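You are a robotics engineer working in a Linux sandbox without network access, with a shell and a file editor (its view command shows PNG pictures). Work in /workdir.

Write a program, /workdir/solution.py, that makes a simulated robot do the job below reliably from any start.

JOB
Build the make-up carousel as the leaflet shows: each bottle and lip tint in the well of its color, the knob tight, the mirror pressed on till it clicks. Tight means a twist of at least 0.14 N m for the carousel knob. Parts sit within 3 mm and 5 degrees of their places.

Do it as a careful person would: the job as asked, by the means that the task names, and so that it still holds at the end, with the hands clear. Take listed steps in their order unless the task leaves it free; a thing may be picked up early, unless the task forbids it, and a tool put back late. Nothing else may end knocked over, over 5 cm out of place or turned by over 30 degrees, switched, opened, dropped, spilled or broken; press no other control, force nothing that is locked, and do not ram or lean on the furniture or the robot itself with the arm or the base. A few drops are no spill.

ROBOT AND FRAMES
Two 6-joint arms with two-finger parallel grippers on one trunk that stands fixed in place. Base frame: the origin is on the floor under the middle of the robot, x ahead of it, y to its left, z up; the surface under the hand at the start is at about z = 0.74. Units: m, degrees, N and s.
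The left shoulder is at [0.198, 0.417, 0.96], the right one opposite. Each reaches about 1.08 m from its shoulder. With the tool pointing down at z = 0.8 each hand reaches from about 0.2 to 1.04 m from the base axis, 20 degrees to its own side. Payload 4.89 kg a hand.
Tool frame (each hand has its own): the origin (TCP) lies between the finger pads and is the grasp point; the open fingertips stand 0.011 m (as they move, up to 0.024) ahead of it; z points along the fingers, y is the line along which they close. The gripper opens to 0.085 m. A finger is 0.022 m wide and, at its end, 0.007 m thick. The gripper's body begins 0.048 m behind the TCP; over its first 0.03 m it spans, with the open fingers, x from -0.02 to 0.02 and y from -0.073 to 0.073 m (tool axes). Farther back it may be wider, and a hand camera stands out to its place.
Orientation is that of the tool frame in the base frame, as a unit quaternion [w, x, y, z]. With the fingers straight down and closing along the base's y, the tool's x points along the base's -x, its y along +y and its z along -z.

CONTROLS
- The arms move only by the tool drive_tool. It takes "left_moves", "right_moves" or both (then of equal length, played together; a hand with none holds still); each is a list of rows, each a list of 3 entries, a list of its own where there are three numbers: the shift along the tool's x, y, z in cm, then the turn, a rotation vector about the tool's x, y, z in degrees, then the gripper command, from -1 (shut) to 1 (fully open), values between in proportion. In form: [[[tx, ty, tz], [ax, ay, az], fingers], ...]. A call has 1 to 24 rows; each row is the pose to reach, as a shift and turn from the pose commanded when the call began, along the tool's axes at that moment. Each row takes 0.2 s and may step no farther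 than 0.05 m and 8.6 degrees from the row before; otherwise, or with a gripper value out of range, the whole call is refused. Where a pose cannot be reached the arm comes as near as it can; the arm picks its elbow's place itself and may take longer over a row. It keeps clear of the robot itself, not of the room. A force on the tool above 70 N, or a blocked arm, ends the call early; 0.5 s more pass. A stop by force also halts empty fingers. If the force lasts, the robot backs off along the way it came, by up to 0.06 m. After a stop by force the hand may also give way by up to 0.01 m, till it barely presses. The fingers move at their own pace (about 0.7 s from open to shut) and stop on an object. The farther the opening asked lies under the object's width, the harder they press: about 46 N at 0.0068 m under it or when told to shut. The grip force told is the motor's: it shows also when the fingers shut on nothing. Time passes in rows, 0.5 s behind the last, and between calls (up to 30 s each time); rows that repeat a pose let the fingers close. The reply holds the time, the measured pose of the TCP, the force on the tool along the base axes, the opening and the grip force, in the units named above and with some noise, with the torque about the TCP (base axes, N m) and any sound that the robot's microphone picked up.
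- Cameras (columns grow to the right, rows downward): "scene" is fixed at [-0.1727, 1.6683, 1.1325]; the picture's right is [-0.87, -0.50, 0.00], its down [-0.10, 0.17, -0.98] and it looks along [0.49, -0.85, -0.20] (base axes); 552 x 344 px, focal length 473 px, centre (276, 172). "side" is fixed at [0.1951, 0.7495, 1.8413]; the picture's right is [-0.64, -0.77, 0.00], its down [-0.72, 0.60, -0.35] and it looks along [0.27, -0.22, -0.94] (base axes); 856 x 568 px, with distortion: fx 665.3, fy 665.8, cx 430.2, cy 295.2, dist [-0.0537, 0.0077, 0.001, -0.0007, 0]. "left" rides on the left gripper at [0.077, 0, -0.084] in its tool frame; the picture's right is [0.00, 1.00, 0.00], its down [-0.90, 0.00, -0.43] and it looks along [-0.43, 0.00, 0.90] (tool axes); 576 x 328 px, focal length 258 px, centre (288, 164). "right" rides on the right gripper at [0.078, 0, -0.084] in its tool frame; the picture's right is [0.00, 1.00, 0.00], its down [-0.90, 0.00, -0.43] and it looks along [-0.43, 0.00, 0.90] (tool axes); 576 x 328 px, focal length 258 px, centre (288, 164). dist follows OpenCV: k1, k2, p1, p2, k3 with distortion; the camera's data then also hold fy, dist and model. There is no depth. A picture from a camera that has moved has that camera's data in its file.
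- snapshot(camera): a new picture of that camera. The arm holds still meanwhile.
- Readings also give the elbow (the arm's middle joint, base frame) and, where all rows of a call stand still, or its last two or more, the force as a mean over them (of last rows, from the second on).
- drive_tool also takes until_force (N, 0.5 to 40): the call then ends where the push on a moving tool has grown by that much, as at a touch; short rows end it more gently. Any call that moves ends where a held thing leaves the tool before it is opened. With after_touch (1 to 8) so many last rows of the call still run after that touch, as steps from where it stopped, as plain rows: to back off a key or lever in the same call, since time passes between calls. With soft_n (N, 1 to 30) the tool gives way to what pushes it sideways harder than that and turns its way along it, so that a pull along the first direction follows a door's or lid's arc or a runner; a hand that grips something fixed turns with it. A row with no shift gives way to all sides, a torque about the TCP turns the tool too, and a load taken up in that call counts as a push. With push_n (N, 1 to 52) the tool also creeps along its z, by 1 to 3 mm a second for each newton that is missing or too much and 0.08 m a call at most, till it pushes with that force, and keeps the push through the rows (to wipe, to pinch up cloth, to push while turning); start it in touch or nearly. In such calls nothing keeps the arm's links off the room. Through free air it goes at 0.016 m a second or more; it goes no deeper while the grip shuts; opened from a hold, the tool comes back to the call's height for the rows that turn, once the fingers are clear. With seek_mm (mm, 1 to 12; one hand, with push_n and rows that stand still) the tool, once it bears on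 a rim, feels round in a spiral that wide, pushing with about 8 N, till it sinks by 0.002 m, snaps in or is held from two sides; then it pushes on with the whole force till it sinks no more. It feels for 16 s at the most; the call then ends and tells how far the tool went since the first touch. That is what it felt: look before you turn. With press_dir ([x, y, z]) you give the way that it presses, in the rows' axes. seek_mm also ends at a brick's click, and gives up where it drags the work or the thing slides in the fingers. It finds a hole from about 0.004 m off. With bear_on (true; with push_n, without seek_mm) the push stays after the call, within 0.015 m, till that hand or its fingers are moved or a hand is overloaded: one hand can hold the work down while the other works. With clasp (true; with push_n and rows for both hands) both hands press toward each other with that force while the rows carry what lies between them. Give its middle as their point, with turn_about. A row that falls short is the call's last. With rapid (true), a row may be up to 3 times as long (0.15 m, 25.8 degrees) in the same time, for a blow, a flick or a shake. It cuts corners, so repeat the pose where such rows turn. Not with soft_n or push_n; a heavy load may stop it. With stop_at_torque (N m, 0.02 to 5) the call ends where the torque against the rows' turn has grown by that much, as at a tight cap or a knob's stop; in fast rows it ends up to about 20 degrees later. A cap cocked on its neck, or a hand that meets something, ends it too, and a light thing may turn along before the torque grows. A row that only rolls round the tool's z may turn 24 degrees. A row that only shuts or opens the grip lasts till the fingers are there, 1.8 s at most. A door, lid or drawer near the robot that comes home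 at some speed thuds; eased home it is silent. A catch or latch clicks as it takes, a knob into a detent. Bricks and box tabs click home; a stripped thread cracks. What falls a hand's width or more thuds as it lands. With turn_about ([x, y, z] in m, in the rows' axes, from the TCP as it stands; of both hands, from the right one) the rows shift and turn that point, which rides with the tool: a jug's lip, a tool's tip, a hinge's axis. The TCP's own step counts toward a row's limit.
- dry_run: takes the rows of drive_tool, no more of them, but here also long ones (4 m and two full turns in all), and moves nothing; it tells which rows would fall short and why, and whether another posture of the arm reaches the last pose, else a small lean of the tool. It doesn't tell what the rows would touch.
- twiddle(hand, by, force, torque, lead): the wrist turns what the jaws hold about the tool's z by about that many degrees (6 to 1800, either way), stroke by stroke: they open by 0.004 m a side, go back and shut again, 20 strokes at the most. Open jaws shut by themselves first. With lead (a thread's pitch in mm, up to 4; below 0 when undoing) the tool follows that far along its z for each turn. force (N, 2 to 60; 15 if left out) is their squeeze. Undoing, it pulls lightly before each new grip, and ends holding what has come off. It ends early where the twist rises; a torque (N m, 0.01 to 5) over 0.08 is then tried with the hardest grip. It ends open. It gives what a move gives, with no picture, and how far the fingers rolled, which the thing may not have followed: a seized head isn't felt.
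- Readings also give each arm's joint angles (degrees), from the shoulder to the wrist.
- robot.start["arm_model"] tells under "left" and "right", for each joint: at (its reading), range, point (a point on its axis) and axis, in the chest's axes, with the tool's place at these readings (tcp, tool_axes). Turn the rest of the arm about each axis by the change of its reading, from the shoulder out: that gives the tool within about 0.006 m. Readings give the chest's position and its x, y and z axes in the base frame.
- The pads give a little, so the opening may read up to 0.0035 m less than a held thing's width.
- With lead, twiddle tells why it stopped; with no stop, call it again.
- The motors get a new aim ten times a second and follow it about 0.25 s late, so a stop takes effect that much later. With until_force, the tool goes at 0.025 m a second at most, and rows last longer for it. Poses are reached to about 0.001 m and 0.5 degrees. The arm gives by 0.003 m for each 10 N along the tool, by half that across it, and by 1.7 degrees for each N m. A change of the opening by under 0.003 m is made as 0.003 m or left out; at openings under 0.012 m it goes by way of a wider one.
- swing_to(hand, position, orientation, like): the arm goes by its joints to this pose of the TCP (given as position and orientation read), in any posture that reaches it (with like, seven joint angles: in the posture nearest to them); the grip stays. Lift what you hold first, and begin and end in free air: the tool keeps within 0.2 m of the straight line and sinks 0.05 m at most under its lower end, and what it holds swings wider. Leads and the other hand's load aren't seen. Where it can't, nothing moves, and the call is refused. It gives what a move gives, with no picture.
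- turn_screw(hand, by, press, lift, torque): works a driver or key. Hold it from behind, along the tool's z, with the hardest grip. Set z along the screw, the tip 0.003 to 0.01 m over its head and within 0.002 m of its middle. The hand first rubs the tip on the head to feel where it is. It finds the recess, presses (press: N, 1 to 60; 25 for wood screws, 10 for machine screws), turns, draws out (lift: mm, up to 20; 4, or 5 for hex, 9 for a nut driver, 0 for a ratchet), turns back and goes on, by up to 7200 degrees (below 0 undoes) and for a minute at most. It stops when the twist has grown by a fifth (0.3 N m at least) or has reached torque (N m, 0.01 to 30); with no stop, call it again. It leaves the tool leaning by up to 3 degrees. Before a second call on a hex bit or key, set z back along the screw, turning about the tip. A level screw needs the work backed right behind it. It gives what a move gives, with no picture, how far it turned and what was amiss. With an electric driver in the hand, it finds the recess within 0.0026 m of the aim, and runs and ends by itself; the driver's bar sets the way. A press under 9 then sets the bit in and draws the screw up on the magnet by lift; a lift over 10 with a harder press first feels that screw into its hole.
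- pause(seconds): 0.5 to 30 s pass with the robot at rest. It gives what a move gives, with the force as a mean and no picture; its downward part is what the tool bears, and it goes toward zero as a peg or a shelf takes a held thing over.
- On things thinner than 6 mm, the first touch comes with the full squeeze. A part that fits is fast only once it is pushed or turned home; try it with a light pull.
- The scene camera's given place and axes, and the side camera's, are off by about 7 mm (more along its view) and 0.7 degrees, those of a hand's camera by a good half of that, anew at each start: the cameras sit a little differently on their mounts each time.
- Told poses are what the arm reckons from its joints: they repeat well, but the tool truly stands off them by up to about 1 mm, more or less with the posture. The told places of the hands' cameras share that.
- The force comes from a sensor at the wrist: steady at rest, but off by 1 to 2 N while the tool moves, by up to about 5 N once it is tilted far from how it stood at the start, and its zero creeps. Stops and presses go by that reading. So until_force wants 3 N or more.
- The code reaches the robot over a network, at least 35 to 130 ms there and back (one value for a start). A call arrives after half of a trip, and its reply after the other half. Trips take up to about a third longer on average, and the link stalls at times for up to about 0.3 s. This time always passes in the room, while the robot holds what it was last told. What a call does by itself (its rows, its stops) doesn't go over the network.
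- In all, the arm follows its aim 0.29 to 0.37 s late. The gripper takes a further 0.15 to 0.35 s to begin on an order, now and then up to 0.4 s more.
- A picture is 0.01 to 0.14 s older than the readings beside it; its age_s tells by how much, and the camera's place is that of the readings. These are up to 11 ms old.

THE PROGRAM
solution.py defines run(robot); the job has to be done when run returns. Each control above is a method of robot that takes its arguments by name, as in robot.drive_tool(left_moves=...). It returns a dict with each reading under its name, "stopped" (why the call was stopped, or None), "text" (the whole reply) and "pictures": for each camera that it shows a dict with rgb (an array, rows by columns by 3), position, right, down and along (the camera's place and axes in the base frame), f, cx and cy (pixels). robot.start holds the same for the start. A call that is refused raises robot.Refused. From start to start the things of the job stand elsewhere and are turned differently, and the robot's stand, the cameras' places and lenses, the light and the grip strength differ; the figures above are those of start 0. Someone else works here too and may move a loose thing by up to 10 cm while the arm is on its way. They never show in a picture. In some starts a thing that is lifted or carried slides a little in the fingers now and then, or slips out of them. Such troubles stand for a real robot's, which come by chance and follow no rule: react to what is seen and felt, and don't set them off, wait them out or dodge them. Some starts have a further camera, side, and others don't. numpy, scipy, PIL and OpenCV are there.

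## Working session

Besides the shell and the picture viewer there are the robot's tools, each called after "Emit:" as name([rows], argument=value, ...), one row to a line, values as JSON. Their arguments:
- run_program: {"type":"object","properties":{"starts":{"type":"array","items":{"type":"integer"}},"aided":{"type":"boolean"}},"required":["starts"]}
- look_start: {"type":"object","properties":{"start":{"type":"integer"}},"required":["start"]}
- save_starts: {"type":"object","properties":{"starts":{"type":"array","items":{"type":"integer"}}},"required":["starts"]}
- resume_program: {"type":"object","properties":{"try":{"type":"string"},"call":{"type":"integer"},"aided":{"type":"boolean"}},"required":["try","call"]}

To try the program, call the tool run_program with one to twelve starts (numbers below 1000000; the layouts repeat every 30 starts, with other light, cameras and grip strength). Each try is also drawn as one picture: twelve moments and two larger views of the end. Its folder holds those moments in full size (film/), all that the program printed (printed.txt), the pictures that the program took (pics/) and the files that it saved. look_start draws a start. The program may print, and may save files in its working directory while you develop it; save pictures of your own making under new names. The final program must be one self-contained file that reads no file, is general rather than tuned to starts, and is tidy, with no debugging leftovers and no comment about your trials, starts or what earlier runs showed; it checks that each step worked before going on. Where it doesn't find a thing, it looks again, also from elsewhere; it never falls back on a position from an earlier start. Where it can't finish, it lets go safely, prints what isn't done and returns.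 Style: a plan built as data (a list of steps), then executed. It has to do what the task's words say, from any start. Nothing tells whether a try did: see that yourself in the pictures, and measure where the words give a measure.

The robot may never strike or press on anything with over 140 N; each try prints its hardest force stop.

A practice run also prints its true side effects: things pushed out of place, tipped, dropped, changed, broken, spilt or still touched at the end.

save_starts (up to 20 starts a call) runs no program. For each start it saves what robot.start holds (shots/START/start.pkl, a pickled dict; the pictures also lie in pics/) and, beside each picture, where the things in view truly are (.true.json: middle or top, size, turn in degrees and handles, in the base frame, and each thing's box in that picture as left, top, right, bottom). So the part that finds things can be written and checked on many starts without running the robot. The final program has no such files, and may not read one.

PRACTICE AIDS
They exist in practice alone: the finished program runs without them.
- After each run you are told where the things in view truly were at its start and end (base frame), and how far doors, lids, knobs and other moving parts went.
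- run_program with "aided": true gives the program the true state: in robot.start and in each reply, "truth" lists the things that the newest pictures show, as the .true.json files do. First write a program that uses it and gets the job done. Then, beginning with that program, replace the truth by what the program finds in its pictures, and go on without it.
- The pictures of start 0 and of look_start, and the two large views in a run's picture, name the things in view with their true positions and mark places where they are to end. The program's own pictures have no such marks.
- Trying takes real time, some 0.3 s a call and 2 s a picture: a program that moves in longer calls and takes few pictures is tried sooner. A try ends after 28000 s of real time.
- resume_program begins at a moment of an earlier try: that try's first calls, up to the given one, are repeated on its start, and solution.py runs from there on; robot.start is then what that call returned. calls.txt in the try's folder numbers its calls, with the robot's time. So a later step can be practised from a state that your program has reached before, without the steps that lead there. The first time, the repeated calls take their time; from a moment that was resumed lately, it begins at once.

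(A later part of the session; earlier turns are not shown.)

Emit:
run_program(starts=[2,5,8], aided=true)

```text
start 2: the program ran to its end; ended at 1368 s after 1004 calls; force stops 0; side effects: none; picture: runs/030_start2/film.png
truly, at the start (base frame, m): carousel foot middle [0.774, -0.052, 0.829], turned -135.0 degrees; turntable bearing middle [0.721, 0.139, 0.752], turned 104.0 degrees; large carousel tier middle [0.95, 0.103, 0.765], turned -135.0 degrees; carousel divider middle [0.509, -0.276, 0.773], turned -135.0 degrees; carousel divider middle [0.535, -0.301, 0.773], turned -135.0 degrees; carousel divider middle [0.56, -0.327, 0.773], turned -135.0 degrees; carousel divider middle [0.585, -0.352, 0.773], turned -135.0 degrees; red nail lacquer middle [0.617, 0.066, 0.779], turned -177.0 degrees; teal nail lacquer middle [0.836, 0.267, 0.779], turned 142.0 degrees; yellow nail lacquer middle [0.518, -0.042, 0.779], turned 142.0 degrees; blue nail lacquer middle [0.948, 0.283, 0.779], turned -61.0 degrees; carousel spacer middle [0.595, -0.032, 0.771], turned -103.0 degrees; small carousel tier middle [0.66, -0.185, 0.767], turned 135.0 degrees; pink lip tint middle [0.537, 0.008, 0.773], turned 105.0 degrees; orange lip tint middle [0.697, 0.078, 0.781], turned -144.0 degrees; purple lip tint middle [0.68, 0.026, 0.781], turned 50.0 degrees
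truly, at the end (base frame, m): carousel foot middle [0.775, -0.051, 0.829], turned -139.0 degrees; turntable bearing middle [0.775, -0.051, 0.772], turned -161.0 degrees; large carousel tier middle [0.775, -0.051, 0.794], turned -136.0 degrees; carousel divider middle [0.736, -0.01, 0.807], turned -46.0 degrees; carousel divider middle [0.535, -0.302, 0.773], turned -135.0 degrees; carousel divider middle [0.56, -0.327, 0.773], turned -135.0 degrees; carousel divider middle [0.586, -0.353, 0.773], turned -135.0 degrees; red nail lacquer middle [0.618, 0.065, 0.779], turned -177.0 degrees; teal nail lacquer middle [0.836, 0.267, 0.779], turned 142.0 degrees; yellow nail lacquer middle [0.518, -0.043, 0.779], turned 142.0 degrees; blue nail lacquer middle [0.71, -0.05, 0.813], turned -104.0 degrees; carousel spacer middle [0.775, -0.051, 0.834], turned -121.0 degrees; small carousel tier middle [0.775, -0.052, 0.876], turned -136.0 degrees; pink lip tint middle [0.537, 0.008, 0.773], turned 105.0 degrees; orange lip tint middle [0.697, 0.077, 0.781], turned -144.0 degrees; purple lip tint middle [0.68, 0.026, 0.781], turned 50.0 degrees
10 CPs ['Trying again: no way to the mirror.', 'Trying again: no way to the mirror.', 'Trying again: the mirror has slipped out of the fingers.', 'Stopping: the mirror does not go home. Not done: mirror.']

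start 5: the program ran to its end; ended at 863 s after 603 calls; force stops 0; side effects: none; picture: runs/030_start5/film.png
truly, at the start (base frame, m): carousel foot middle [0.774, -0.047, 0.829], turned -135.0 degrees; turntable bearing middle [0.754, 0.125, 0.752], turned -67.0 degrees; large carousel tier middle [0.951, 0.108, 0.765], turned -135.0 degrees; carousel divider middle [0.509, -0.27, 0.773], turned -135.0 degrees; carousel divider middle [0.534, -0.296, 0.773], turned -135.0 degrees; carousel divider middle [0.56, -0.321, 0.773], turned -135.0 degrees; carousel divider middle [0.585, -0.347, 0.773], turned -135.0 degrees; red nail lacquer middle [0.528, -0.059, 0.779], turned 161.0 degrees; teal nail lacquer middle [0.844, 0.17, 0.779], turned 138.0 degrees; yellow nail lacquer middle [0.489, -0.114, 0.779], turned 77.0 degrees; blue nail lacquer middle [0.888, 0.259, 0.779], turned 69.0 degrees; carousel spacer middle [0.571, 0.078, 0.752], turned -137.0 degrees; small carousel tier middle [0.681, -0.21, 0.767], turned -135.0 degrees; pink lip tint middle [0.407, -0.175, 0.781], turned 12.0 degrees; orange lip tint middle [0.624, -0.089, 0.781], turned 123.0 degrees; purple lip tint middle [0.692, 0.095, 0.781], turned -143.0 degrees
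truly, at the end (base frame, m): carousel foot middle [0.774, -0.048, 0.829], turned -135.0 degrees; turntable bearing middle [0.774, -0.048, 0.772], turned -21.0 degrees; large carousel tier middle [0.774, -0.048, 0.794], turned -127.0 degrees; carousel divider middle [0.728, -0.014, 0.807], turned -37.0 degrees; carousel divider middle [0.534, -0.296, 0.773], turned -135.0 degrees; carousel divider middle [0.56, -0.322, 0.773], turned -135.0 degrees; carousel divider middle [0.585, -0.347, 0.773], turned -135.0 degrees; red nail lacquer middle [0.528, -0.059, 0.779], turned 161.0 degrees; teal nail lacquer middle [0.844, 0.169, 0.779], turned 138.0 degrees; yellow nail lacquer middle [0.489, -0.114, 0.779], turned 77.0 degrees; blue nail lacquer middle [0.71, -0.058, 0.813], turned 48.0 degrees; carousel spacer middle [0.774, -0.048, 0.834], turned 128.0 degrees; small carousel tier middle [0.774, -0.048, 0.876], turned -126.0 degrees; pink lip tint middle [0.407, -0.176, 0.781], turned 12.0 degrees; orange lip tint middle [0.624, -0.089, 0.781], turned 123.0 degrees; purple lip tint middle [0.693, 0.095, 0.781], turned -143.0 degrees
8 CPs ['Trying again: the carousel is no longer where it was.', 'Trying again: the carousel is no longer where it was.', 'Stopping: the knob does not go home. Not done: knob, pink tint, orange tint, purple tint, brown tint, mirror.']

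start 8: the program ran to its end; ended at 752 s after 545 calls; force stops 0; side effects: none; picture: runs/030_start8/film.png
truly, at the start (base frame, m): carousel foot middle [0.434, 0.51, 0.829], turned -90.0 degrees; turntable bearing middle [0.302, 0.636, 0.752], turned 8.0 degrees; large carousel tier middle [0.449, 0.745, 0.765], turned -90.0 degrees; carousel divider middle [0.405, 0.165, 0.773], turned -90.0 degrees; carousel divider middle [0.441, 0.165, 0.773], turned -90.0 degrees; carousel divider middle [0.477, 0.165, 0.773], turned -90.0 degrees; carousel divider middle [0.513, 0.165, 0.773], turned -90.0 degrees; red nail lacquer middle [0.288, 0.491, 0.779], turned 134.0 degrees; teal nail lacquer middle [0.261, 0.8, 0.779], turned -142.0 degrees; yellow nail lacquer middle [0.246, 0.224, 0.779], turned 90.0 degrees; blue nail lacquer middle [0.28, 0.871, 0.779], turned 157.0 degrees; carousel spacer middle [0.196, 0.402, 0.752], turned 85.0 degrees; small carousel tier middle [0.495, 0.342, 0.767], turned -104.0 degrees; pink lip tint middle [0.357, 0.253, 0.781], turned 84.0 degrees; orange lip tint middle [0.248, 0.576, 0.781], turned -178.0 degrees; purple lip tint middle [0.358, 0.342, 0.781], turned 102.0 degrees
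truly, at the end (base frame, m): carousel foot middle [0.434, 0.51, 0.829], turned -90.0 degrees; turntable bearing middle [0.434, 0.51, 0.772], turned 113.0 degrees; large carousel tier middle [0.434, 0.51, 0.794], turned -90.0 degrees; carousel divider middle [0.376, 0.51, 0.807], turned -1.0 degrees; carousel divider middle [0.441, 0.165, 0.773], turned -90.0 degrees; carousel divider middle [0.477, 0.165, 0.773], turned -90.0 degrees; carousel divider middle [0.513, 0.165, 0.773], turned -90.0 degrees; red nail lacquer middle [0.288, 0.491, 0.779], turned 134.0 degrees; teal nail lacquer middle [0.261, 0.8, 0.779], turned -142.0 degrees; yellow nail lacquer middle [0.246, 0.224, 0.779], turned 90.0 degrees; blue nail lacquer middle [0.388, 0.465, 0.813], turned 111.0 degrees; carousel spacer middle [0.196, 0.402, 0.752], turned 85.0 degrees; small carousel tier middle [0.495, 0.342, 0.767], turned -105.0 degrees; pink lip tint middle [0.357, 0.253, 0.781], turned 83.0 degrees; orange lip tint middle [0.248, 0.576, 0.781], turned -178.0 degrees; purple lip tint middle [0.358, 0.342, 0.781], turned 102.0 degrees
5 CPs ['Trying again: the spacer is nowhere to be seen.', 'Trying again: the spacer is nowhere to be seen.', 'Trying again: the spacer is nowhere to be seen.', 'Stopping: the spacer could not be put in its place. Not done: spacer, small tier, washer, knob, pink tint, orange tint, purple tint, brown tint, mirror.']
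```

```bash
cd /workdir; ./lg 030_start2 150 | grep -v "^seen\|^host\|^#.*| *$" | awk '/^CP 18/{p=1} p' | head -90
```

```text
CP 18 call 793 t=1104 cpu=103 pic=225 mirror
take #802 mirror left c23 lean 60 world 46/60 tip [0,1.0,33.0] gap 6
! take no way to the mirror
> Trying again: no way to the mirror.
take #814 mirror left c38 lean -53 world 53/53 tip [0,2.0,34.0] gap 6
! take no way to the mirror
> Trying again: no way to the mirror.
take #826 mirror right c2 lean -105 world 7/8 tip [0,-5.0,42.0] gap 6
load p245 0.74 [-0.02,0.01,0.05] [0,0,-0.2] w52.0 
#864 { z=814.2 F=[-1.3,1.4,1.6] w=0 | r 16 (right hand): the held thing left the tool; the commanded pose is now the measured one
> Trying again: the mirror has slipped out of the fingers.
take #884 mirror right c21 lean 45 world 51/45 tip [0,3.0,34.0] gap 6
load p256 0.81 [-0.22,-0.04,0.09] [0,0,0] w52.0 
load p259 0.76 [-0.02,-0.06,0.07] [-0.2,0,-0.2] w52.0 
load p260 0.71 [-0.01,-0.02,0.08] [0.2,0,0.2] w52.0 
#912 uf3.5 z=969.0 F=[-1.1,1.8,2.5] w=52.0 | r 14 (right hand): TOUCH
> press 2.5 [-1.1,1.8,2.5] 0
> press 2.5 [-1.3,1.4,4.9] 0
> press 2.3 [-3.8,1.6,7.9] 0
> press 2.1 [-4.1,1.0,11.5] 0
> press 2.0 [-4.3,0.7,13.6] 0
> press 1.7 [-4.6,0,16.8] 0
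#918 { z=967.6 F=[-5.8,0,20.1] w=52.0 | heard: snap
> press 1.1 [-5.8,0,20.1] 0
> press 1.1 [-4.4,-0.1,23.3] 0
> press 0.9 [-4.3,-0.8,27.0] 0
> press 0.2 [-4.0,-0.4,29.9] 0
> press -0.1 [-3.6,0.3,32.9] 0
> press -0.3 [-4.2,0.1,36.3] 0
> press -0.5 [-4.4,-0.6,37.7] 0
> press -5.9 [-4.3,0.8,32.9] 0
#927 uf6.0 z=935.4 F=[-0.7,1.2,1.7] w=33.6 | r 5 (right hand): the held thing left the tool; the commanded pose is now the measured one
> seated mirror 0.68 [0.4,0.9,0.6] 170.9
#941 uf3.5 z=967.9 F=[0.4,2.5,2.0] w=52.0 | r 4 (right hand): TOUCH
> press 1.2 [0.4,2.5,2.0] 0
> press 1.1 [1.3,4.2,5.4] 0
> press 1.1 [1.4,3.9,8.4] 0
> press 1.0 [0.8,3.4,12.3] 0
> press 0.9 [1.1,3.4,15.7] 0
> press 0.9 [0.7,3.1,17.5] 0
> press 0.8 [1.1,3.0,20.8] 0
> press 0.7 [0.8,2.8,24.4] 0
> press 0.5 [0.3,2.2,27.9] 0
> press 0.2 [-0.7,1.5,30.9] 0
> press 0 [-0.9,0.7,34.1] 0
> press -0.2 [1.7,-0.2,37.2] 0
> press -2.3 [1.3,0.2,35.0] 0
> press -6.5 [-1.4,0.8,33.1] 0
#956 uf6.0 z=935.6 F=[-1.3,1.8,1.5] w=36.8 | r 4 (right hand): the held thing left the tool; the commanded pose is now the measured one
> seated mirror 0.72 [0.4,0.7,0.7] 171.0
#969 uf3.5 z=967.7 F=[-0.3,2.3,2.0] w=52.0 | r 4 (right hand): TOUCH
> press 1.0 [-0.3,2.3,2.0] 0
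> press 1.0 [0.3,4.3,5.3] 0
> press 0.9 [0.6,3.9,8.8] 0
> press 0.8 [0.6,3.9,12.0] 0
> press 0.7 [0.2,3.2,15.5] 0
> press 0.6 [0.2,3.2,18.9] 0
> press 0.6 [-0.1,3.1,20.7] 0
> press 0.4 [0.3,2.6,24.5] 0
> press 0.2 [-0.3,2.3,28.0] 0
> press 0.1 [-0.5,1.6,31.1] 0
> press -0.1 [-1.6,1.0,34.2] 0
> press -0.4 [-1.7,0.1,37.4] 0
> press -5.5 [-2.0,0.2,32.9] 0
#983 uf6.0 z=947.7 F=[-0.6,0.7,-0.9] w=29.1 | r 5 (right hand): TOUCH
> seated mirror 0.74 [0.6,1.2,0.8] 171.1
> seated2 mirror 0.46 [1.1,1.3,0.6] 170.8
> Stopping: the mirror does not go home. Not done: mirror.
```

```bash
cd /workdir; for s in 2 5 8; do echo == $s; ./lg 030_start$s 110 | grep "^CP\|^> [^ts]\|^> seated\|^> s[pm]\|take #" | awk '/^CP 18/{exit} 1' | tr '\n' ';' | sed 's/;CP/\nCP/g; s/call [0-9]* //g; s/pic=[0-9]* //g; s/> //g; s/take #[0-9]* //g' | cut -c1-520; echo; done
```

```text
== 2
CP 0 t=90 cpu=36 bearing;bearing left c42 lean 38 world 38/37 tip [3.0,6.0,8.0] gap 6;Trying again: the bearing has slipped out of the fingers.;bearing left c42 lean 38 world 38/37 tip [2.0,7.0,8.0] gap 6;Trying again: the fingers have missed the bearing.;bearing left c42 lean 38 world 38/37 tip [2.0,7.0,8.0] gap 6;Trying again: the fingers have missed the bearing.;bearing left c42 lean 38 world 38/37 tip [2.0,7.0,8.0] gap 6;Trying again: the fingers have missed the bearing.;bearing left c42 lean 37 world 38/37 tip
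CP 1 t=449 cpu=57 large tier;large tier left c15 lean 38 world 38/38 tip [-3.0,6.0,19.0] gap 6;Trying again: the fingers have missed the large tier.;large tier left c14 lean 38 world 38/38 tip [-3.0,3.0,17.0] gap 6;large tier touch 119.4;large tier pressed -4.7;seated large tier 0.82 [-1.9,0.8,1.5] 30.5;seated2 large tier 0.71 [0.1,0.1,0.5] 29.5
CP 5 t=592 cpu=70 divider;divider left c3 lean 8 world 8/8 tip [0,0,20.0] gap 6;divider touch -0.6;seated divider 0.63 [0.1,0.3,-0.6] 34.1
CP 9 t=633 cpu=73 blue bottle;blue bottle left c1 lean 8 world 8/8 tip [0,0,35.0] gap 6;blue bottle touch -0.3;seated blue bottle 0.77 [0.3,0,-0.6] 34.0
CP 10 t=672 cpu=76 spacer;spacer left c6 lean 23 world 23/23 tip [0,0,14.0] gap 6;spacer touch 0.9;seated spacer 0.83 [1.1,-0.9,0.1] 62.6
CP 11 t=718 cpu=81 small tier;small tier left c4 lean 8 world 8/8 tip [0,0,14.0] gap 6;small tier touch 0.8;seated small tier 0.77 [0.1,-0.2,1.3] 109.8
CP 12 t=765 cpu=86 washer;washer left c12 lean 0 world 0/0 tip [0,0,-3.0] gap 6;washer touch 6.4;seated washer 0 [-7.5,-7.5,-8.0] 138.5;seated2 washer 0.8 [-0.3,-0.4,1.4] 147.9
CP 13 t=818 cpu=92 knob;knob left c17 lean 0 world 0/0 tip [0,0,3.0] gap 6;seated knob 0.75 [-0.3,-0.7,3.1] 151.1;seated2 knob 0.72 [-0.1,-0.7,2.9] 150.9;seated knob 0.72 [-0.4,-0.8,2.9] 150.9;seated2 knob 0.73 [-0.1,-0.6,2.8] 150.8;seated knob 0.73 [-0.1,0.1,2.9] 150.9;seated2 knob 0.73 [0.1,-0.1,2.8] 150.8
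CP 17 t=1054 cpu=98 brown tint;brown tint left c0 lean 0 world 0/0 tip [0,0,30.0] gap 6;brown tint touch -1.7;seated brown tint 0.67 [0.3,-0.2,-1.7] 112.9;seated2 brown tint 0.72 [0,-0.1,-0.9] 113.7;

== 5
CP 0 t=92 cpu=38 bearing;bearing left c43 lean 37 world 38/37 tip [6.0,3.0,8.0] gap 6;bearing touch 127.5;bearing pressed 65.8;seated bearing 0 [-7.5,-7.5,0] 20.0;seated2 bearing 0.2 [0,0,-8.0] 12.0
CP 1 t=180 cpu=43 large tier;large tier left c15 lean 38 world 38/38 tip [-3.0,6.0,19.0] gap 6;Trying again: the carousel is no longer where it was.;large tier left c15 lean 37 world 38/38 tip [-3.0,6.0,19.0] gap 6;Trying again: the carousel is no longer where it was.;large tier left c15 lean 38 world 38/38 tip [-3.0,6.0,19.0] gap 6;large tier touch 121.1;large tier pressed -1.0;seated large tier 0.59 [0.2,-0.9,1.3] 30.3;seated2 large tier 0.57 [0.1,-0.8,0.5] 29.5
CP 5 t=373 cpu=66 divider;divider left c2 lean 8 world 8/7 tip [0,0,23.0] gap 6;divider touch -0.8;seated divider 0.62 [0.4,-0.2,-1.0] 33.6
CP 9 t=415 cpu=70 blue bottle;blue bottle left c0 lean 0 world 0/0 tip [0,0,35.0] gap 6;blue bottle touch -1.5;seated blue bottle 0.74 [0.4,-0.1,-0.6] 33.7
CP 10 t=452 cpu=73 spacer;spacer left c21 lean -60 world 30/60 tip [0,-7.0,28.0] gap 6;spacer touch 59.4;spacer pressed -10.4;seated spacer 0.73 [0.3,-0.6,-0.1] 62.4
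CP 11 t=528 cpu=78 small tier;small tier left c4 lean 7 world 8/8 tip [0,0,14.0] gap 6;small tier touch 0.5;seated small tier 0.74 [-0.2,0.2,0.9] 109.4
CP 12 t=576 cpu=83 washer;washer left c12 lean -0 world 0/0 tip [0,0,-3.0] gap 6;washer touch 6.5;seated washer 0.82 [0.2,0.5,0.6] 147.1
CP 13 t=618 cpu=88 knob;knob left c16 lean -0 world 0/0 tip [0,0,3.0] gap 6;seated knob 0.7 [-0.6,0.6,2.7] 150.7;seated2 knob 0.7 [-0.3,0,2.5] 150.5;seated knob 0.66 [-0.6,0.4,3.0] 151.0;seated2 knob 0.69 [-0.5,0.3,3.0] 151.0;seated knob 0.67 [-0.8,0.4,2.5] 150.5;seated2 knob 0.69 [-0.4,0.2,3.2] 151.2;Stopping: the knob does not go home. Not done: knob,pink tint,orange tint,purple tint,brown tint,mirror.;

== 8
CP 0 t=87 cpu=35 bearing;bearing left c43 lean 38 world 38/37 tip [5.0,5.0,8.0] gap 6;Trying again: the large tier is no longer where it was.;bearing left c43 lean 38 world 38/37 tip [5.0,5.0,8.0] gap 6;caught 2.8;gauge -4.2;caught 1.0;caught 0.4;gauge -1.2;caught -0.1;caught -1.7;caught 0.5;caught 0.5;caught 0.4;gauge -1.1;caught -0.3;caught -2.3;caught 0.1;caught -0.2;caught -1.5;gauge -0.6;caught -0.4;caught -2.0;Trying again: the bearing does not go in.;bearing left c45 lean -45 world 45/45 tip [5.0,-3.0,9.0] g
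CP 1 t=392 cpu=47 large tier;large tier left c19 lean -30 world 30/30 tip [3.0,-3.0,16.0] gap 6;Trying again: the large tier has slipped out of the fingers.;large tier left c19 lean -30 world 30/30 tip [3.0,-3.0,16.0] gap 6;Trying again: the carousel is no longer where it was.;large tier left c19 lean -30 world 30/30 tip [3.0,-3.0,16.0] gap 6;Trying again: the carousel is no longer where it was.;large tier left c19 lean -30 world 30/30 tip [3.0,-3.0,16.0] gap 6;large tier touch 1.7;large tier pressed -3.4;seated la
CP 5 t=639 cpu=78 divider;divider left c5 lean 0 world 0/0 tip [-4.0,0,23.0] gap 6;divider touch -0.6;seated divider 0.54 [-0.5,-0.2,-0.2] 33.6
CP 9 t=679 cpu=82 blue bottle;blue bottle left c0 lean 0 world 0/0 tip [0,0,35.0] gap 6;blue bottle touch -0.9;seated blue bottle 0.72 [1.1,1.3,-2.1] 32.1;seated2 blue bottle 0.69 [0.4,1.0,-1.1] 33.1
CP 10 t=727 cpu=86 spacer;spacer left c29 lean 45 world 45/45 tip [0,3.0,30.0] gap 6;Trying again: no way to the spacer.;Trying again: the spacer is no longer where it was.;Trying again: the spacer is nowhere to be seen.;Trying again: the spacer is nowhere to be seen.;Trying again: the spacer is nowhere to be seen.;Trying again: the spacer is nowhere to be seen.;Trying again: the spacer is nowhere to be seen.;Trying again: the spacer is nowhere to be seen.;Trying again: the spacer is nowhere to be seen.;Trying agai
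```

```bash
cd /workdir; ./lg 030_start2 130 | awk '/^CP 1 /{exit} 1' | grep -v "^host\|^!" | cut -c1-125 | head -75
```

```text
CP 0 call 57 t=90 cpu=36 pic=18 bearing
seen bearing 0.73 [0.08,-0.05,0.07] [0,0,0] t0
take #67 bearing left c42 lean 38 world 38/37 tip [3.0,6.0,8.0] gap 6
seen bearing 0.71 [-1.14,0.17,0.26] [0,0,0] t0
seen bearing 0.67 [-0.04,0.02,0.22] [0,0,0] t0
#76 uf7.0 z=774.4 F=[-0.3,-0.4,0.2] w=59.2 | 
seen bearing 0.64 [0.05,-0.01,-0.46] [0,0,0] t0
load p26 0.67 [-0.08,0.26,-0.08] [-0.1,0,-0.1] w48.0 TRUE [0,1.0,0] t0/0
#83 { z=887.5 F=[-0.1,-0.6,-0.2] w=0 | r 4: the held thing left the tool; the commanded pose is now the measured one
> Trying again: the bearing has slipped out of the fingers.
seen bearing 0.72 [-0.09,0,-0.62] [0,0,0] t0
take #103 bearing left c42 lean 38 world 38/37 tip [2.0,7.0,8.0] gap 6
seen bearing 0.83 [-0.33,0.01,-0.19] [0,0,0] t0
seen bearing 0.74 [0.03,0.07,-0.21] [0,0,0] t0
#112 uf7.0 z=775.8 F=[0.3,-0.6,0.6] w=60.0 | 
seen bearing 0.73 [-0.01,0,-0.11] [0,0,0] t0
> Trying again: the fingers have missed the bearing.
seen bearing 0.71 [0.1,-0.02,-0.35] [0,0,0] t0
take #135 bearing left c42 lean 38 world 38/37 tip [2.0,7.0,8.0] gap 6
seen bearing 0.78 [-1.1,-0.47,0.61] [0,0,0] t0
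seen bearing 0.69 [0.09,0.16,-0.05] [0,0,0] t0
#144 uf7.0 z=774.6 F=[-0.3,-0.7,0.7] w=60.0 | 
seen bearing 0.70 [0.15,0.08,-0.56] [0,0,0] t0
> Trying again: the fingers have missed the bearing.
seen bearing 0.72 [0.12,0.22,0.3] [0,0,0] t0
take #167 bearing left c42 lean 38 world 38/37 tip [2.0,7.0,8.0] gap 6
seen bearing 0.83 [-0.01,-0.1,-0.66] [0,0,0] t0
seen bearing 0.74 [-0.05,0.02,-0.26] [0,0,0] t0
#176 uf7.0 z=774.5 F=[-0.4,-1.0,0.4] w=60.0 | 
seen bearing 0.72 [-0.03,0.01,0.01] [0,0,0] t0
> Trying again: the fingers have missed the bearing.
seen bearing 0.72 [0.28,0.02,-0.24] [0,0,0] t0
take #199 bearing left c42 lean 37 world 38/37 tip [2.0,7.0,8.0] gap 6
seen bearing 0.76 [-1.47,0.25,0.84] [0,0,0] t0
seen bearing 0.70 [0.23,0.06,-0.27] [0,0,0] t0
#208 uf7.0 z=774.4 F=[0.2,0.1,0.1] w=60.0 | 
seen bearing 0.70 [0.17,0.05,-0.59] [0,0,0] t0
> Trying again: the fingers have missed the bearing.
seen bearing 0.73 [0.02,0.05,0.01] [0,0,0] t0
take #231 bearing left c42 lean 38 world 38/37 tip [3.0,6.0,8.0] gap 6
seen bearing 0.71 [-0.97,-0.1,0.33] [0,0,0] t0
seen bearing 0.67 [0.03,0.06,-0.36] [0,0,0] t0
#240 uf7.0 z=775.3 F=[0.6,-0.5,-0.2] w=60.0 | 
seen bearing 0.65 [0.01,-0.01,-0.25] [0,0,0] t0
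load p77 0.66 [0.08,0.05,0.06] [0,0,-0.1] w47.7 TRUE [0,0,0] t0/0
load p80 0.55 [-0.04,1.35,-0.04] [-0.4,0,-0.5] w44.8 TRUE [4.0,2.0,-2.0] t4/0
#254 uf5.0 z=938.3 F=[-0.9,-0.5,-0.4] w=44.8 | 
load p81 0.56 [0,0.82,-0.02] [-0.2,0,-0.3] w44.8 TRUE [4.0,2.0,-3.0] t4/0
#257 uf3.5 z=937.2 F=[-0.5,-0.9,1.4] w=44.8 | r 3: TOUCH
> caught 3.0
#260 uf3.5 z=936.4 F=[-1.7,-1.2,1.5] w=44.8 | r 17: TOUCH
> gauge -2.2
load p82 0.57 [-3.88,-0.48,2.32] [1.4,-1.4,0.1] w44.8 TRUE [1.0,-2.0,0] t3/2
#264 uf3.5 z=931.0 F=[-1.0,-0.6,-0.4] w=44.8 | 
#265 uf5.0 z=923.9 F=[-3.2,1.2,0.5] w=44.8 | r 4: TOUCH
#266 uf3.5 z=923.3 F=[-0.9,-0.3,0.1] w=44.8 | r 4: TOUCH
> bearing touch 127.7
#267 ufnp.float64(40.0) z=894.4 F=[-8.3,7.7,19.7] w=44.5 | 
#268 ufnp.float64(20.400000000000002) z=853.6 F=[-7.6,7.4,19.6] w=44.5 | 
#269 ufnp.float64(20.5) z=813.7 F=[-8.3,6.5,19.2] w=44.5 | 
#270 ufnp.float64(20.900000000000002) z=793.8 F=[-8.3,7.8,20.7] w=44.5 | 
#271 uf6.0 z=792.5 F=[-4.9,4.7,2.7] w=44.5 | r 4: TOUCH
> bearing pressed -3.1
> seated bearing 0.54 [0.9,-0.8,6.9] 26.9
> seated2 bearing 0.49 [1.5,-0.6,2.8] 22.8
#290 uf5.0 z=855.1 F=[-0.8,-0.5,0.7] w=59.5 | 
#291 uf5.0 z=796.2 F=[-1.4,-1.0,0.4] w=59.5 | 
#293 uf3.5 z=796.8 F=[-0.9,-0.3,1.4] w=44.5 | r 5: TOUCH
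> bearing touch 3.4
#294 ufnp.float64(40.0) z=796.8 F=[0,0.3,9.5] w=44.5 | 
#295 ufnp.float64(31.9) z=795.2 F=[-1.4,1.9,17.5] w=44.5 | 
#296 ufnp.float64(23.9) z=793.5 F=[-2.3,2.8,20.7] w=44.5 | 
#297 ufnp.float64(20.7) z=792.8 F=[-2.8,4.2,23.1] w=44.5 | 
#298 ufnp.float64(18.299999999999997) z=792.1 F=[-3.5,4.4,25.4] w=44.5 | 
#299 ufnp.float64(16.0) z=792.1 F=[-4.3,4.9,29.1] w=44.5 | 
```

```bash
cd /workdir; sed -i "s/sed \"s/sed \"s\/np.float64(\\\\([0-9.]\\\\{4\\\\}\\\\)[0-9]*)\/\\\\1\/; s/" lg; cat lg | tail -1; f(){ ./lg $1 125 | awk "/^CP $2 /{p=1} /^CP $3 /{exit} p" | grep -v "^seen\|^!" ; }; f 030_start2 1 5 | tail -22; echo; f 030_start5 0 1 | tail -16; echo; f 030_start5 10 11
```

```text
cat $(ls -d /workdir/runs/${1}* | tail -1)/log.txt | sed "s/np.float64(\([0-9.]\{4\}\)[0-9]*)/\1/; s/{'until_force': /uf/; s/} z/ z/; s/, /,/g; s/stopped in row/r/; s/-0\.0,/0,/g; s/-0\.0\]/0]/g; s/\b0\.0\b/0/g; s/^ *//; s/ drive / /" | grep -v pause | cut -c1-${2:-220}
host foot 0.81 [-0.13,0.22,0.79] [0,0,0]
#390 uf5.0 z=947.7 F=[-0.5,-0.9,-1.6] w=25.9 | 
load p117 0.57 [-0.01,0,0.01] [0.1,0.1,0.1] w25.9 TRUE [-2.0,0,0] t0/0
host foot 0.82 [0.06,0.01,0.28] [0,0,0]
#393 uf3.5 z=938.9 F=[1.6,-2.3,-1.1] w=25.9 | 
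#394 uf5.0 z=931.6 F=[-0.9,-1.0,-1.3] w=25.9 | r 4: TOUCH
#395 uf3.5 z=931.6 F=[-0.7,-1.1,-1.1] w=25.9 | r 4: TOUCH
> large tier touch 119.4
#396 uf40.0 z=892.1 F=[3.3,-2.1,1.0] w=25.9 | 
#397 uf37.9 z=851.3 F=[2.5,-2.2,1.0] w=25.9 | 
#398 uf37.9 z=814.6 F=[2.3,-2.0,4.8] w=25.9 | 
#399 uf34.1 z=814.5 F=[1.4,-0.9,13.2] w=25.9 | 
#400 uf25.7 z=812.7 F=[0.7,-1.3,17.1] w=25.9 | 
#401 uf21.7 z=812.7 F=[0.2,-0.6,21.9] w=25.9 | 
#402 uf17.0 z=812.5 F=[0,-0.6,25.1] w=25.9 | 
#403 uf13.7 z=812.5 F=[-0.3,-0.3,29.0] w=25.9 | 
#404 uf9.89 z=812.4 F=[-1.3,0.8,33.7] w=25.9 | 
#405 uf5.19 z=812.2 F=[-2.3,1.6,36.7] w=25.9 | 
#406 uf6.0 z=807.5 F=[2.7,-3.3,1.9] w=25.9 | r 6: TOUCH
> large tier pressed -4.7
> seated large tier 0.82 [-1.9,0.8,1.5] 30.5
> seated2 large tier 0.71 [0.1,0.1,0.5] 29.5

#77 uf7.0 z=775.4 F=[1.2,-0.4,0] w=59.2 | 
load p26 0.64 [0.19,-0.16,0.2] [0,0,0] w47.6 TRUE [0,-1.0,0] t0/0
load p29 0.56 [0.07,-0.03,0.09] [0,0,0] w47.6 TRUE [0,0,-1.0] t0/0
host foot 0.86 [-0.46,-0.03,0.51] [0,0,0]
#91 uf5.0 z=938.5 F=[0.8,0.2,-0.8] w=47.6 | 
load p30 0.58 [-0.01,-0.13,0] [0,0,0] w47.6 TRUE [0,0,-1.0] t0/0
host foot 0.87 [-0.02,-0.01,0.02] [0,0,0]
#94 uf3.5 z=928.1 F=[0.3,-0.1,-1.0] w=47.6 | 
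#95 uf5.0 z=920.6 F=[0.4,0,0.9] w=47.6 | r 4: TOUCH
#96 uf3.5 z=920.7 F=[0.8,-0.1,0.9] w=47.6 | r 4: TOUCH
> bearing touch 127.5
#97 uf40.0 z=896.7 F=[-1.7,-0.4,25.2] w=44.1 | 
#98 uf15.7 z=859.0 F=[-1.5,1.5,1.2] w=9.9 | r 13: the held thing left the tool; the commanded pose is now the measured one
> bearing pressed 65.8
> seated bearing 0 [-7.5,-7.5,0] 20.0
> seated2 bearing 0.2 [0,0,-8.0] 12.0

CP 10 call 323 t=452 cpu=73 pic=95 spacer
take #332 spacer left c21 lean -60 world 30/60 tip [0,-7.0,28.0] gap 6
#341 uf7.0 z=767.3 F=[0.4,0.2,-0.2] w=38.0 | 
load p103 0.76 [0.13,0.23,0.18] [-0.2,0,-0.3] w24.1 TRUE [0,0,0] t90/91
load p104 0.69 [0.02,-0.04,0.02] [0,0,0] w24.1 TRUE [0,0,-1.0] t1/0
host large tier 0 [0,0,0] [0,0,0]
#352 uf5.0 z=952.2 F=[-0.5,2.7,-1.2] w=24.1 | 
load p105 0.68 [0.02,0.12,0] [-0.1,0,0.1] w24.1 TRUE [0,0,0] t1/0
host large tier 0 [0,0,0] [0,0,0]
#355 uf3.5 z=943.5 F=[-0.6,2.6,-1.4] w=24.1 | 
#356 uf5.0 z=933.6 F=[-0.5,2.7,-1.6] w=24.1 | r 4: TOUCH
#357 uf3.5 z=912.8 F=[-0.3,2.2,-0.8] w=24.1 | 
#358 uf3.5 z=909.9 F=[-0.6,3.1,-1.3] w=24.1 | r 5: TOUCH
> spacer touch 59.4
#359 uf40.0 z=870.9 F=[-0.1,5.7,0] w=24.1 | 
#360 uf38.7 z=851.3 F=[0.1,6.1,5.7] w=24.1 | 
#361 uf33.0 z=851.2 F=[-0.1,7.0,11.0] w=24.1 | 
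#362 uf27.7 z=851.2 F=[-0.3,7.0,14.3] w=24.1 | 
#363 uf24.4 z=851.0 F=[-0.4,7.4,19.3] w=24.1 | 
#364 uf19.4 z=850.9 F=[-0.2,7.8,22.8] w=24.1 | 
#365 uf15.8 z=850.4 F=[0.2,7.9,26.2] w=24.1 | 
#366 uf12.5 z=850.3 F=[-0.1,8.1,29.9] w=24.1 | 
#367 ufnp.float64(8.8) z=850.1 F=[-0.1,8.4,33.5] w=24.1 | 
#368 uf5.20 z=849.9 F=[0.1,8.4,37.1] w=24.1 | 
#369 uf6.0 z=840.1 F=[-0.6,4.2,2.2] w=24.1 | r 4: TOUCH
> spacer pressed -10.4
> seated spacer 0.73 [0.3,-0.6,-0.1] 62.4
```

```bash
cd /workdir; f(){ ./lg $1 125 | awk "/^CP $2 /{p=1} /^CP $3 /{exit} p" | grep -v "^seen\|^!" ; }; f 030_start8 0 1 | grep "^load\|^host\|^>\|^take" | cut -c1-100 | awk 'NR<16 || NR>52' 
```

```text
take #63 bearing left c43 lean 38 world 38/37 tip [5.0,5.0,8.0] gap 6
> Trying again: the large tier is no longer where it was.
take #91 bearing left c43 lean 38 world 38/37 tip [5.0,5.0,8.0] gap 6
load p33 0.65 [-0.04,-0.81,-0.03] [0.1,0,0.2] w47.7 TRUE [2.0,0,-1.0] t0/0
load p36 0.7 [0.13,0.39,0.15] [-0.1,0,-0.1] w47.7 TRUE [0,1.0,0] t1/0
host foot 0.86 [0.44,-0.03,0.54] [0.1,0,0]
load p37 0.66 [0.03,0,0.04] [0,0,0] w47.7 TRUE [0,1.0,0] t1/0
host foot 0.86 [0,-0.11,0.35] [-0.1,0,-0.1]
> caught 2.8
> gauge -4.2
load p38 0.39 [-6.32,-0.69,3.77] [0.1,-4.2,0] w44.8 TRUE [0,-2.0,1.0] t7/4
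host foot 0.89 [0.31,-0.15,-0.32] [0,0,0]
> caught 1.0
load p39 0.4 [-0.1,0.01,-0.11] [-0.1,0,-0.1] w44.8 TRUE [0,-2.0,1.0] t9/0
host foot 0.86 [-0.23,0.23,0.16] [0,0,0]
load p51 0.41 [-0.14,0.12,-0.13] [-0.2,0,-0.4] w44.8 TRUE [-2.0,-3.0,2.0] t6/0
host foot 0.86 [-0.39,-0.09,0.15] [0,0,0]
> caught -2.0
load p52 0.45 [-0.05,0.32,-0.04] [-0.2,0,-0.2] w44.8 TRUE [-1.0,-3.0,2.0] t6/0
host foot 0.85 [0.41,0.09,-0.22] [0,0,0]
> Trying again: the bearing does not go in.
take #211 bearing left c45 lean -45 world 45/45 tip [5.0,-3.0,9.0] gap 6
load p63 0.69 [0.02,-0.46,-0.04] [0.2,0,-0.2] w45.1 TRUE [0,0,-2.0] t180/0
load p66 0.66 [0,-0.22,0.05] [0,0,0] w45.1 TRUE [0,0,-1.0] t180/0
host foot 0.66 [0.3,0.02,0.01] [0,0,0]
load p67 0.64 [-0.05,0.64,0.07] [-0.3,0,0.3] w45.1 TRUE [0,0,-2.0] t180/0
host foot 0.67 [0.11,0.08,-0.17] [0,0,0]
> bearing touch 127.5
> bearing pressed -1.0
> seated bearing 0.55 [0.2,0.5,6.8] 26.8
> seated2 bearing 0.54 [-0.1,0.3,4.2] 24.2
> bearing touch 4.5
> bearing pressed -1.3
> seated bearing 0.56 [-0.2,0.6,0.9] 20.9
```

```bash
cd /workdir; f(){ ./lg $1 150 | awk "/^CP $2 /{p=1} /^CP $3 /{exit} p" | grep -v "^!" ; }; f 030_start8 1 5 | grep -v "^seen" | head -24;  f 030_start8 10 11 | head -9; sed -n '1,2p' runs/030_start8/calls.txt; grep -n "dry_run" runs/030_start8/calls.txt | tail -2 | cut -c1-300; ./lg 030_start8 | grep -B3 "large tier is no longer" | cut -c1-100
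```

```text
CP 1 call 280 t=392 cpu=47 pic=76 large tier
take #304 large tier left c19 lean -30 world 30/30 tip [3.0,-3.0,16.0] gap 6
#314 uf7.0 z=786.7 F=[-0.9,0.9,0.9] w=37.1 | 
load p89 0.81 [0.04,0.04,-0.16] [-0.3,0,0.3] w25.9 TRUE [1.0,1.0,-1.0] t0/0
#321 { z=970.8 F=[-0.8,1.5,0.7] w=0 | heard: thud r 6: the held thing left the tool; the commanded pose is now the measured one
> Trying again: the large tier has slipped out of the fingers.
take #332 large tier left c19 lean -30 world 30/30 tip [3.0,-3.0,16.0] gap 6
#341 uf7.0 z=786.6 F=[-0.9,1.2,0.2] w=36.8 | 
load p97 0.81 [0.24,0.22,-0.28] [-0.2,0,-0.2] w25.9 TRUE [0,1.0,0] t0/0
load p98 0.64 [0.01,-0.05,-0.09] [-0.2,0,0] w25.9 TRUE [0,0,-1.0] t0/0
host foot 0 [0,0,0] [0,0,0]
> Trying again: the carousel is no longer where it was.
#354 uf5.0 z=789.4 F=[-0.6,0.9,-1.4] w=25.9 | 
#355 uf3.0 z=785.7 F=[-0.7,0.7,-1.4] w=25.9 | r 7: TOUCH
take #378 large tier left c19 lean -30 world 30/30 tip [3.0,-3.0,16.0] gap 6
#387 uf7.0 z=786.7 F=[-0.7,1.5,0.5] w=37.1 | 
load p109 0.82 [0.1,-0.02,-0.16] [-0.2,0,0.1] w25.9 TRUE [1.0,0,0] t0/0
load p110 0.69 [0,0.02,-0.07] [-0.1,-0.1,0] w25.9 TRUE [1.0,0,-1.0] t0/0
host foot 0 [0,0,0] [0,0,0]
> Trying again: the carousel is no longer where it was.
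#400 uf5.0 z=788.8 F=[-0.8,1.1,-1.2] w=25.9 | 
#401 uf3.0 z=785.1 F=[-0.1,1.4,0.6] w=25.9 | r 7: TOUCH
take #424 large tier left c19 lean -30 world 30/30 tip [3.0,-3.0,16.0] gap 6
#433 uf7.0 z=786.1 F=[-0.3,1.1,0.8] w=37.1 | 
CP 10 call 532 t=727 cpu=86 pic=149 spacer
seen spacer 0.66 [-0.29,-0.44,1.43] [-0.3,1.1,0.5] t90
take #543 spacer left c29 lean 45 world 45/45 tip [0,3.0,30.0] gap 6
> Trying again: no way to the spacer.
seen spacer 0.00 [-8.85,4.91,3.17] [0,0,0] t90
> Trying again: the spacer is no longer where it was.
> Trying again: the spacer is nowhere to be seen.
> Trying again: the spacer is nowhere to be seen.
> Trying again: the spacer is nowhere to be seen.
1 0.1 s dry_run
2 5.3 s drive_tool
537:537 734.7 s dry_run
540:540 739.9 s dry_run
take #63 bearing left c43 lean 38 world 38/37 tip [5.0,5.0,8.0] gap 6
seen bearing 0.55 [0.45,0.08,-0.92] [0,0,0] t0
seen bearing 0.71 [-0.06,0.01,0.65] [0,0,0] t0
! take the large tier is no longer where it was
> Trying again: the large tier is no longer where it was.
```

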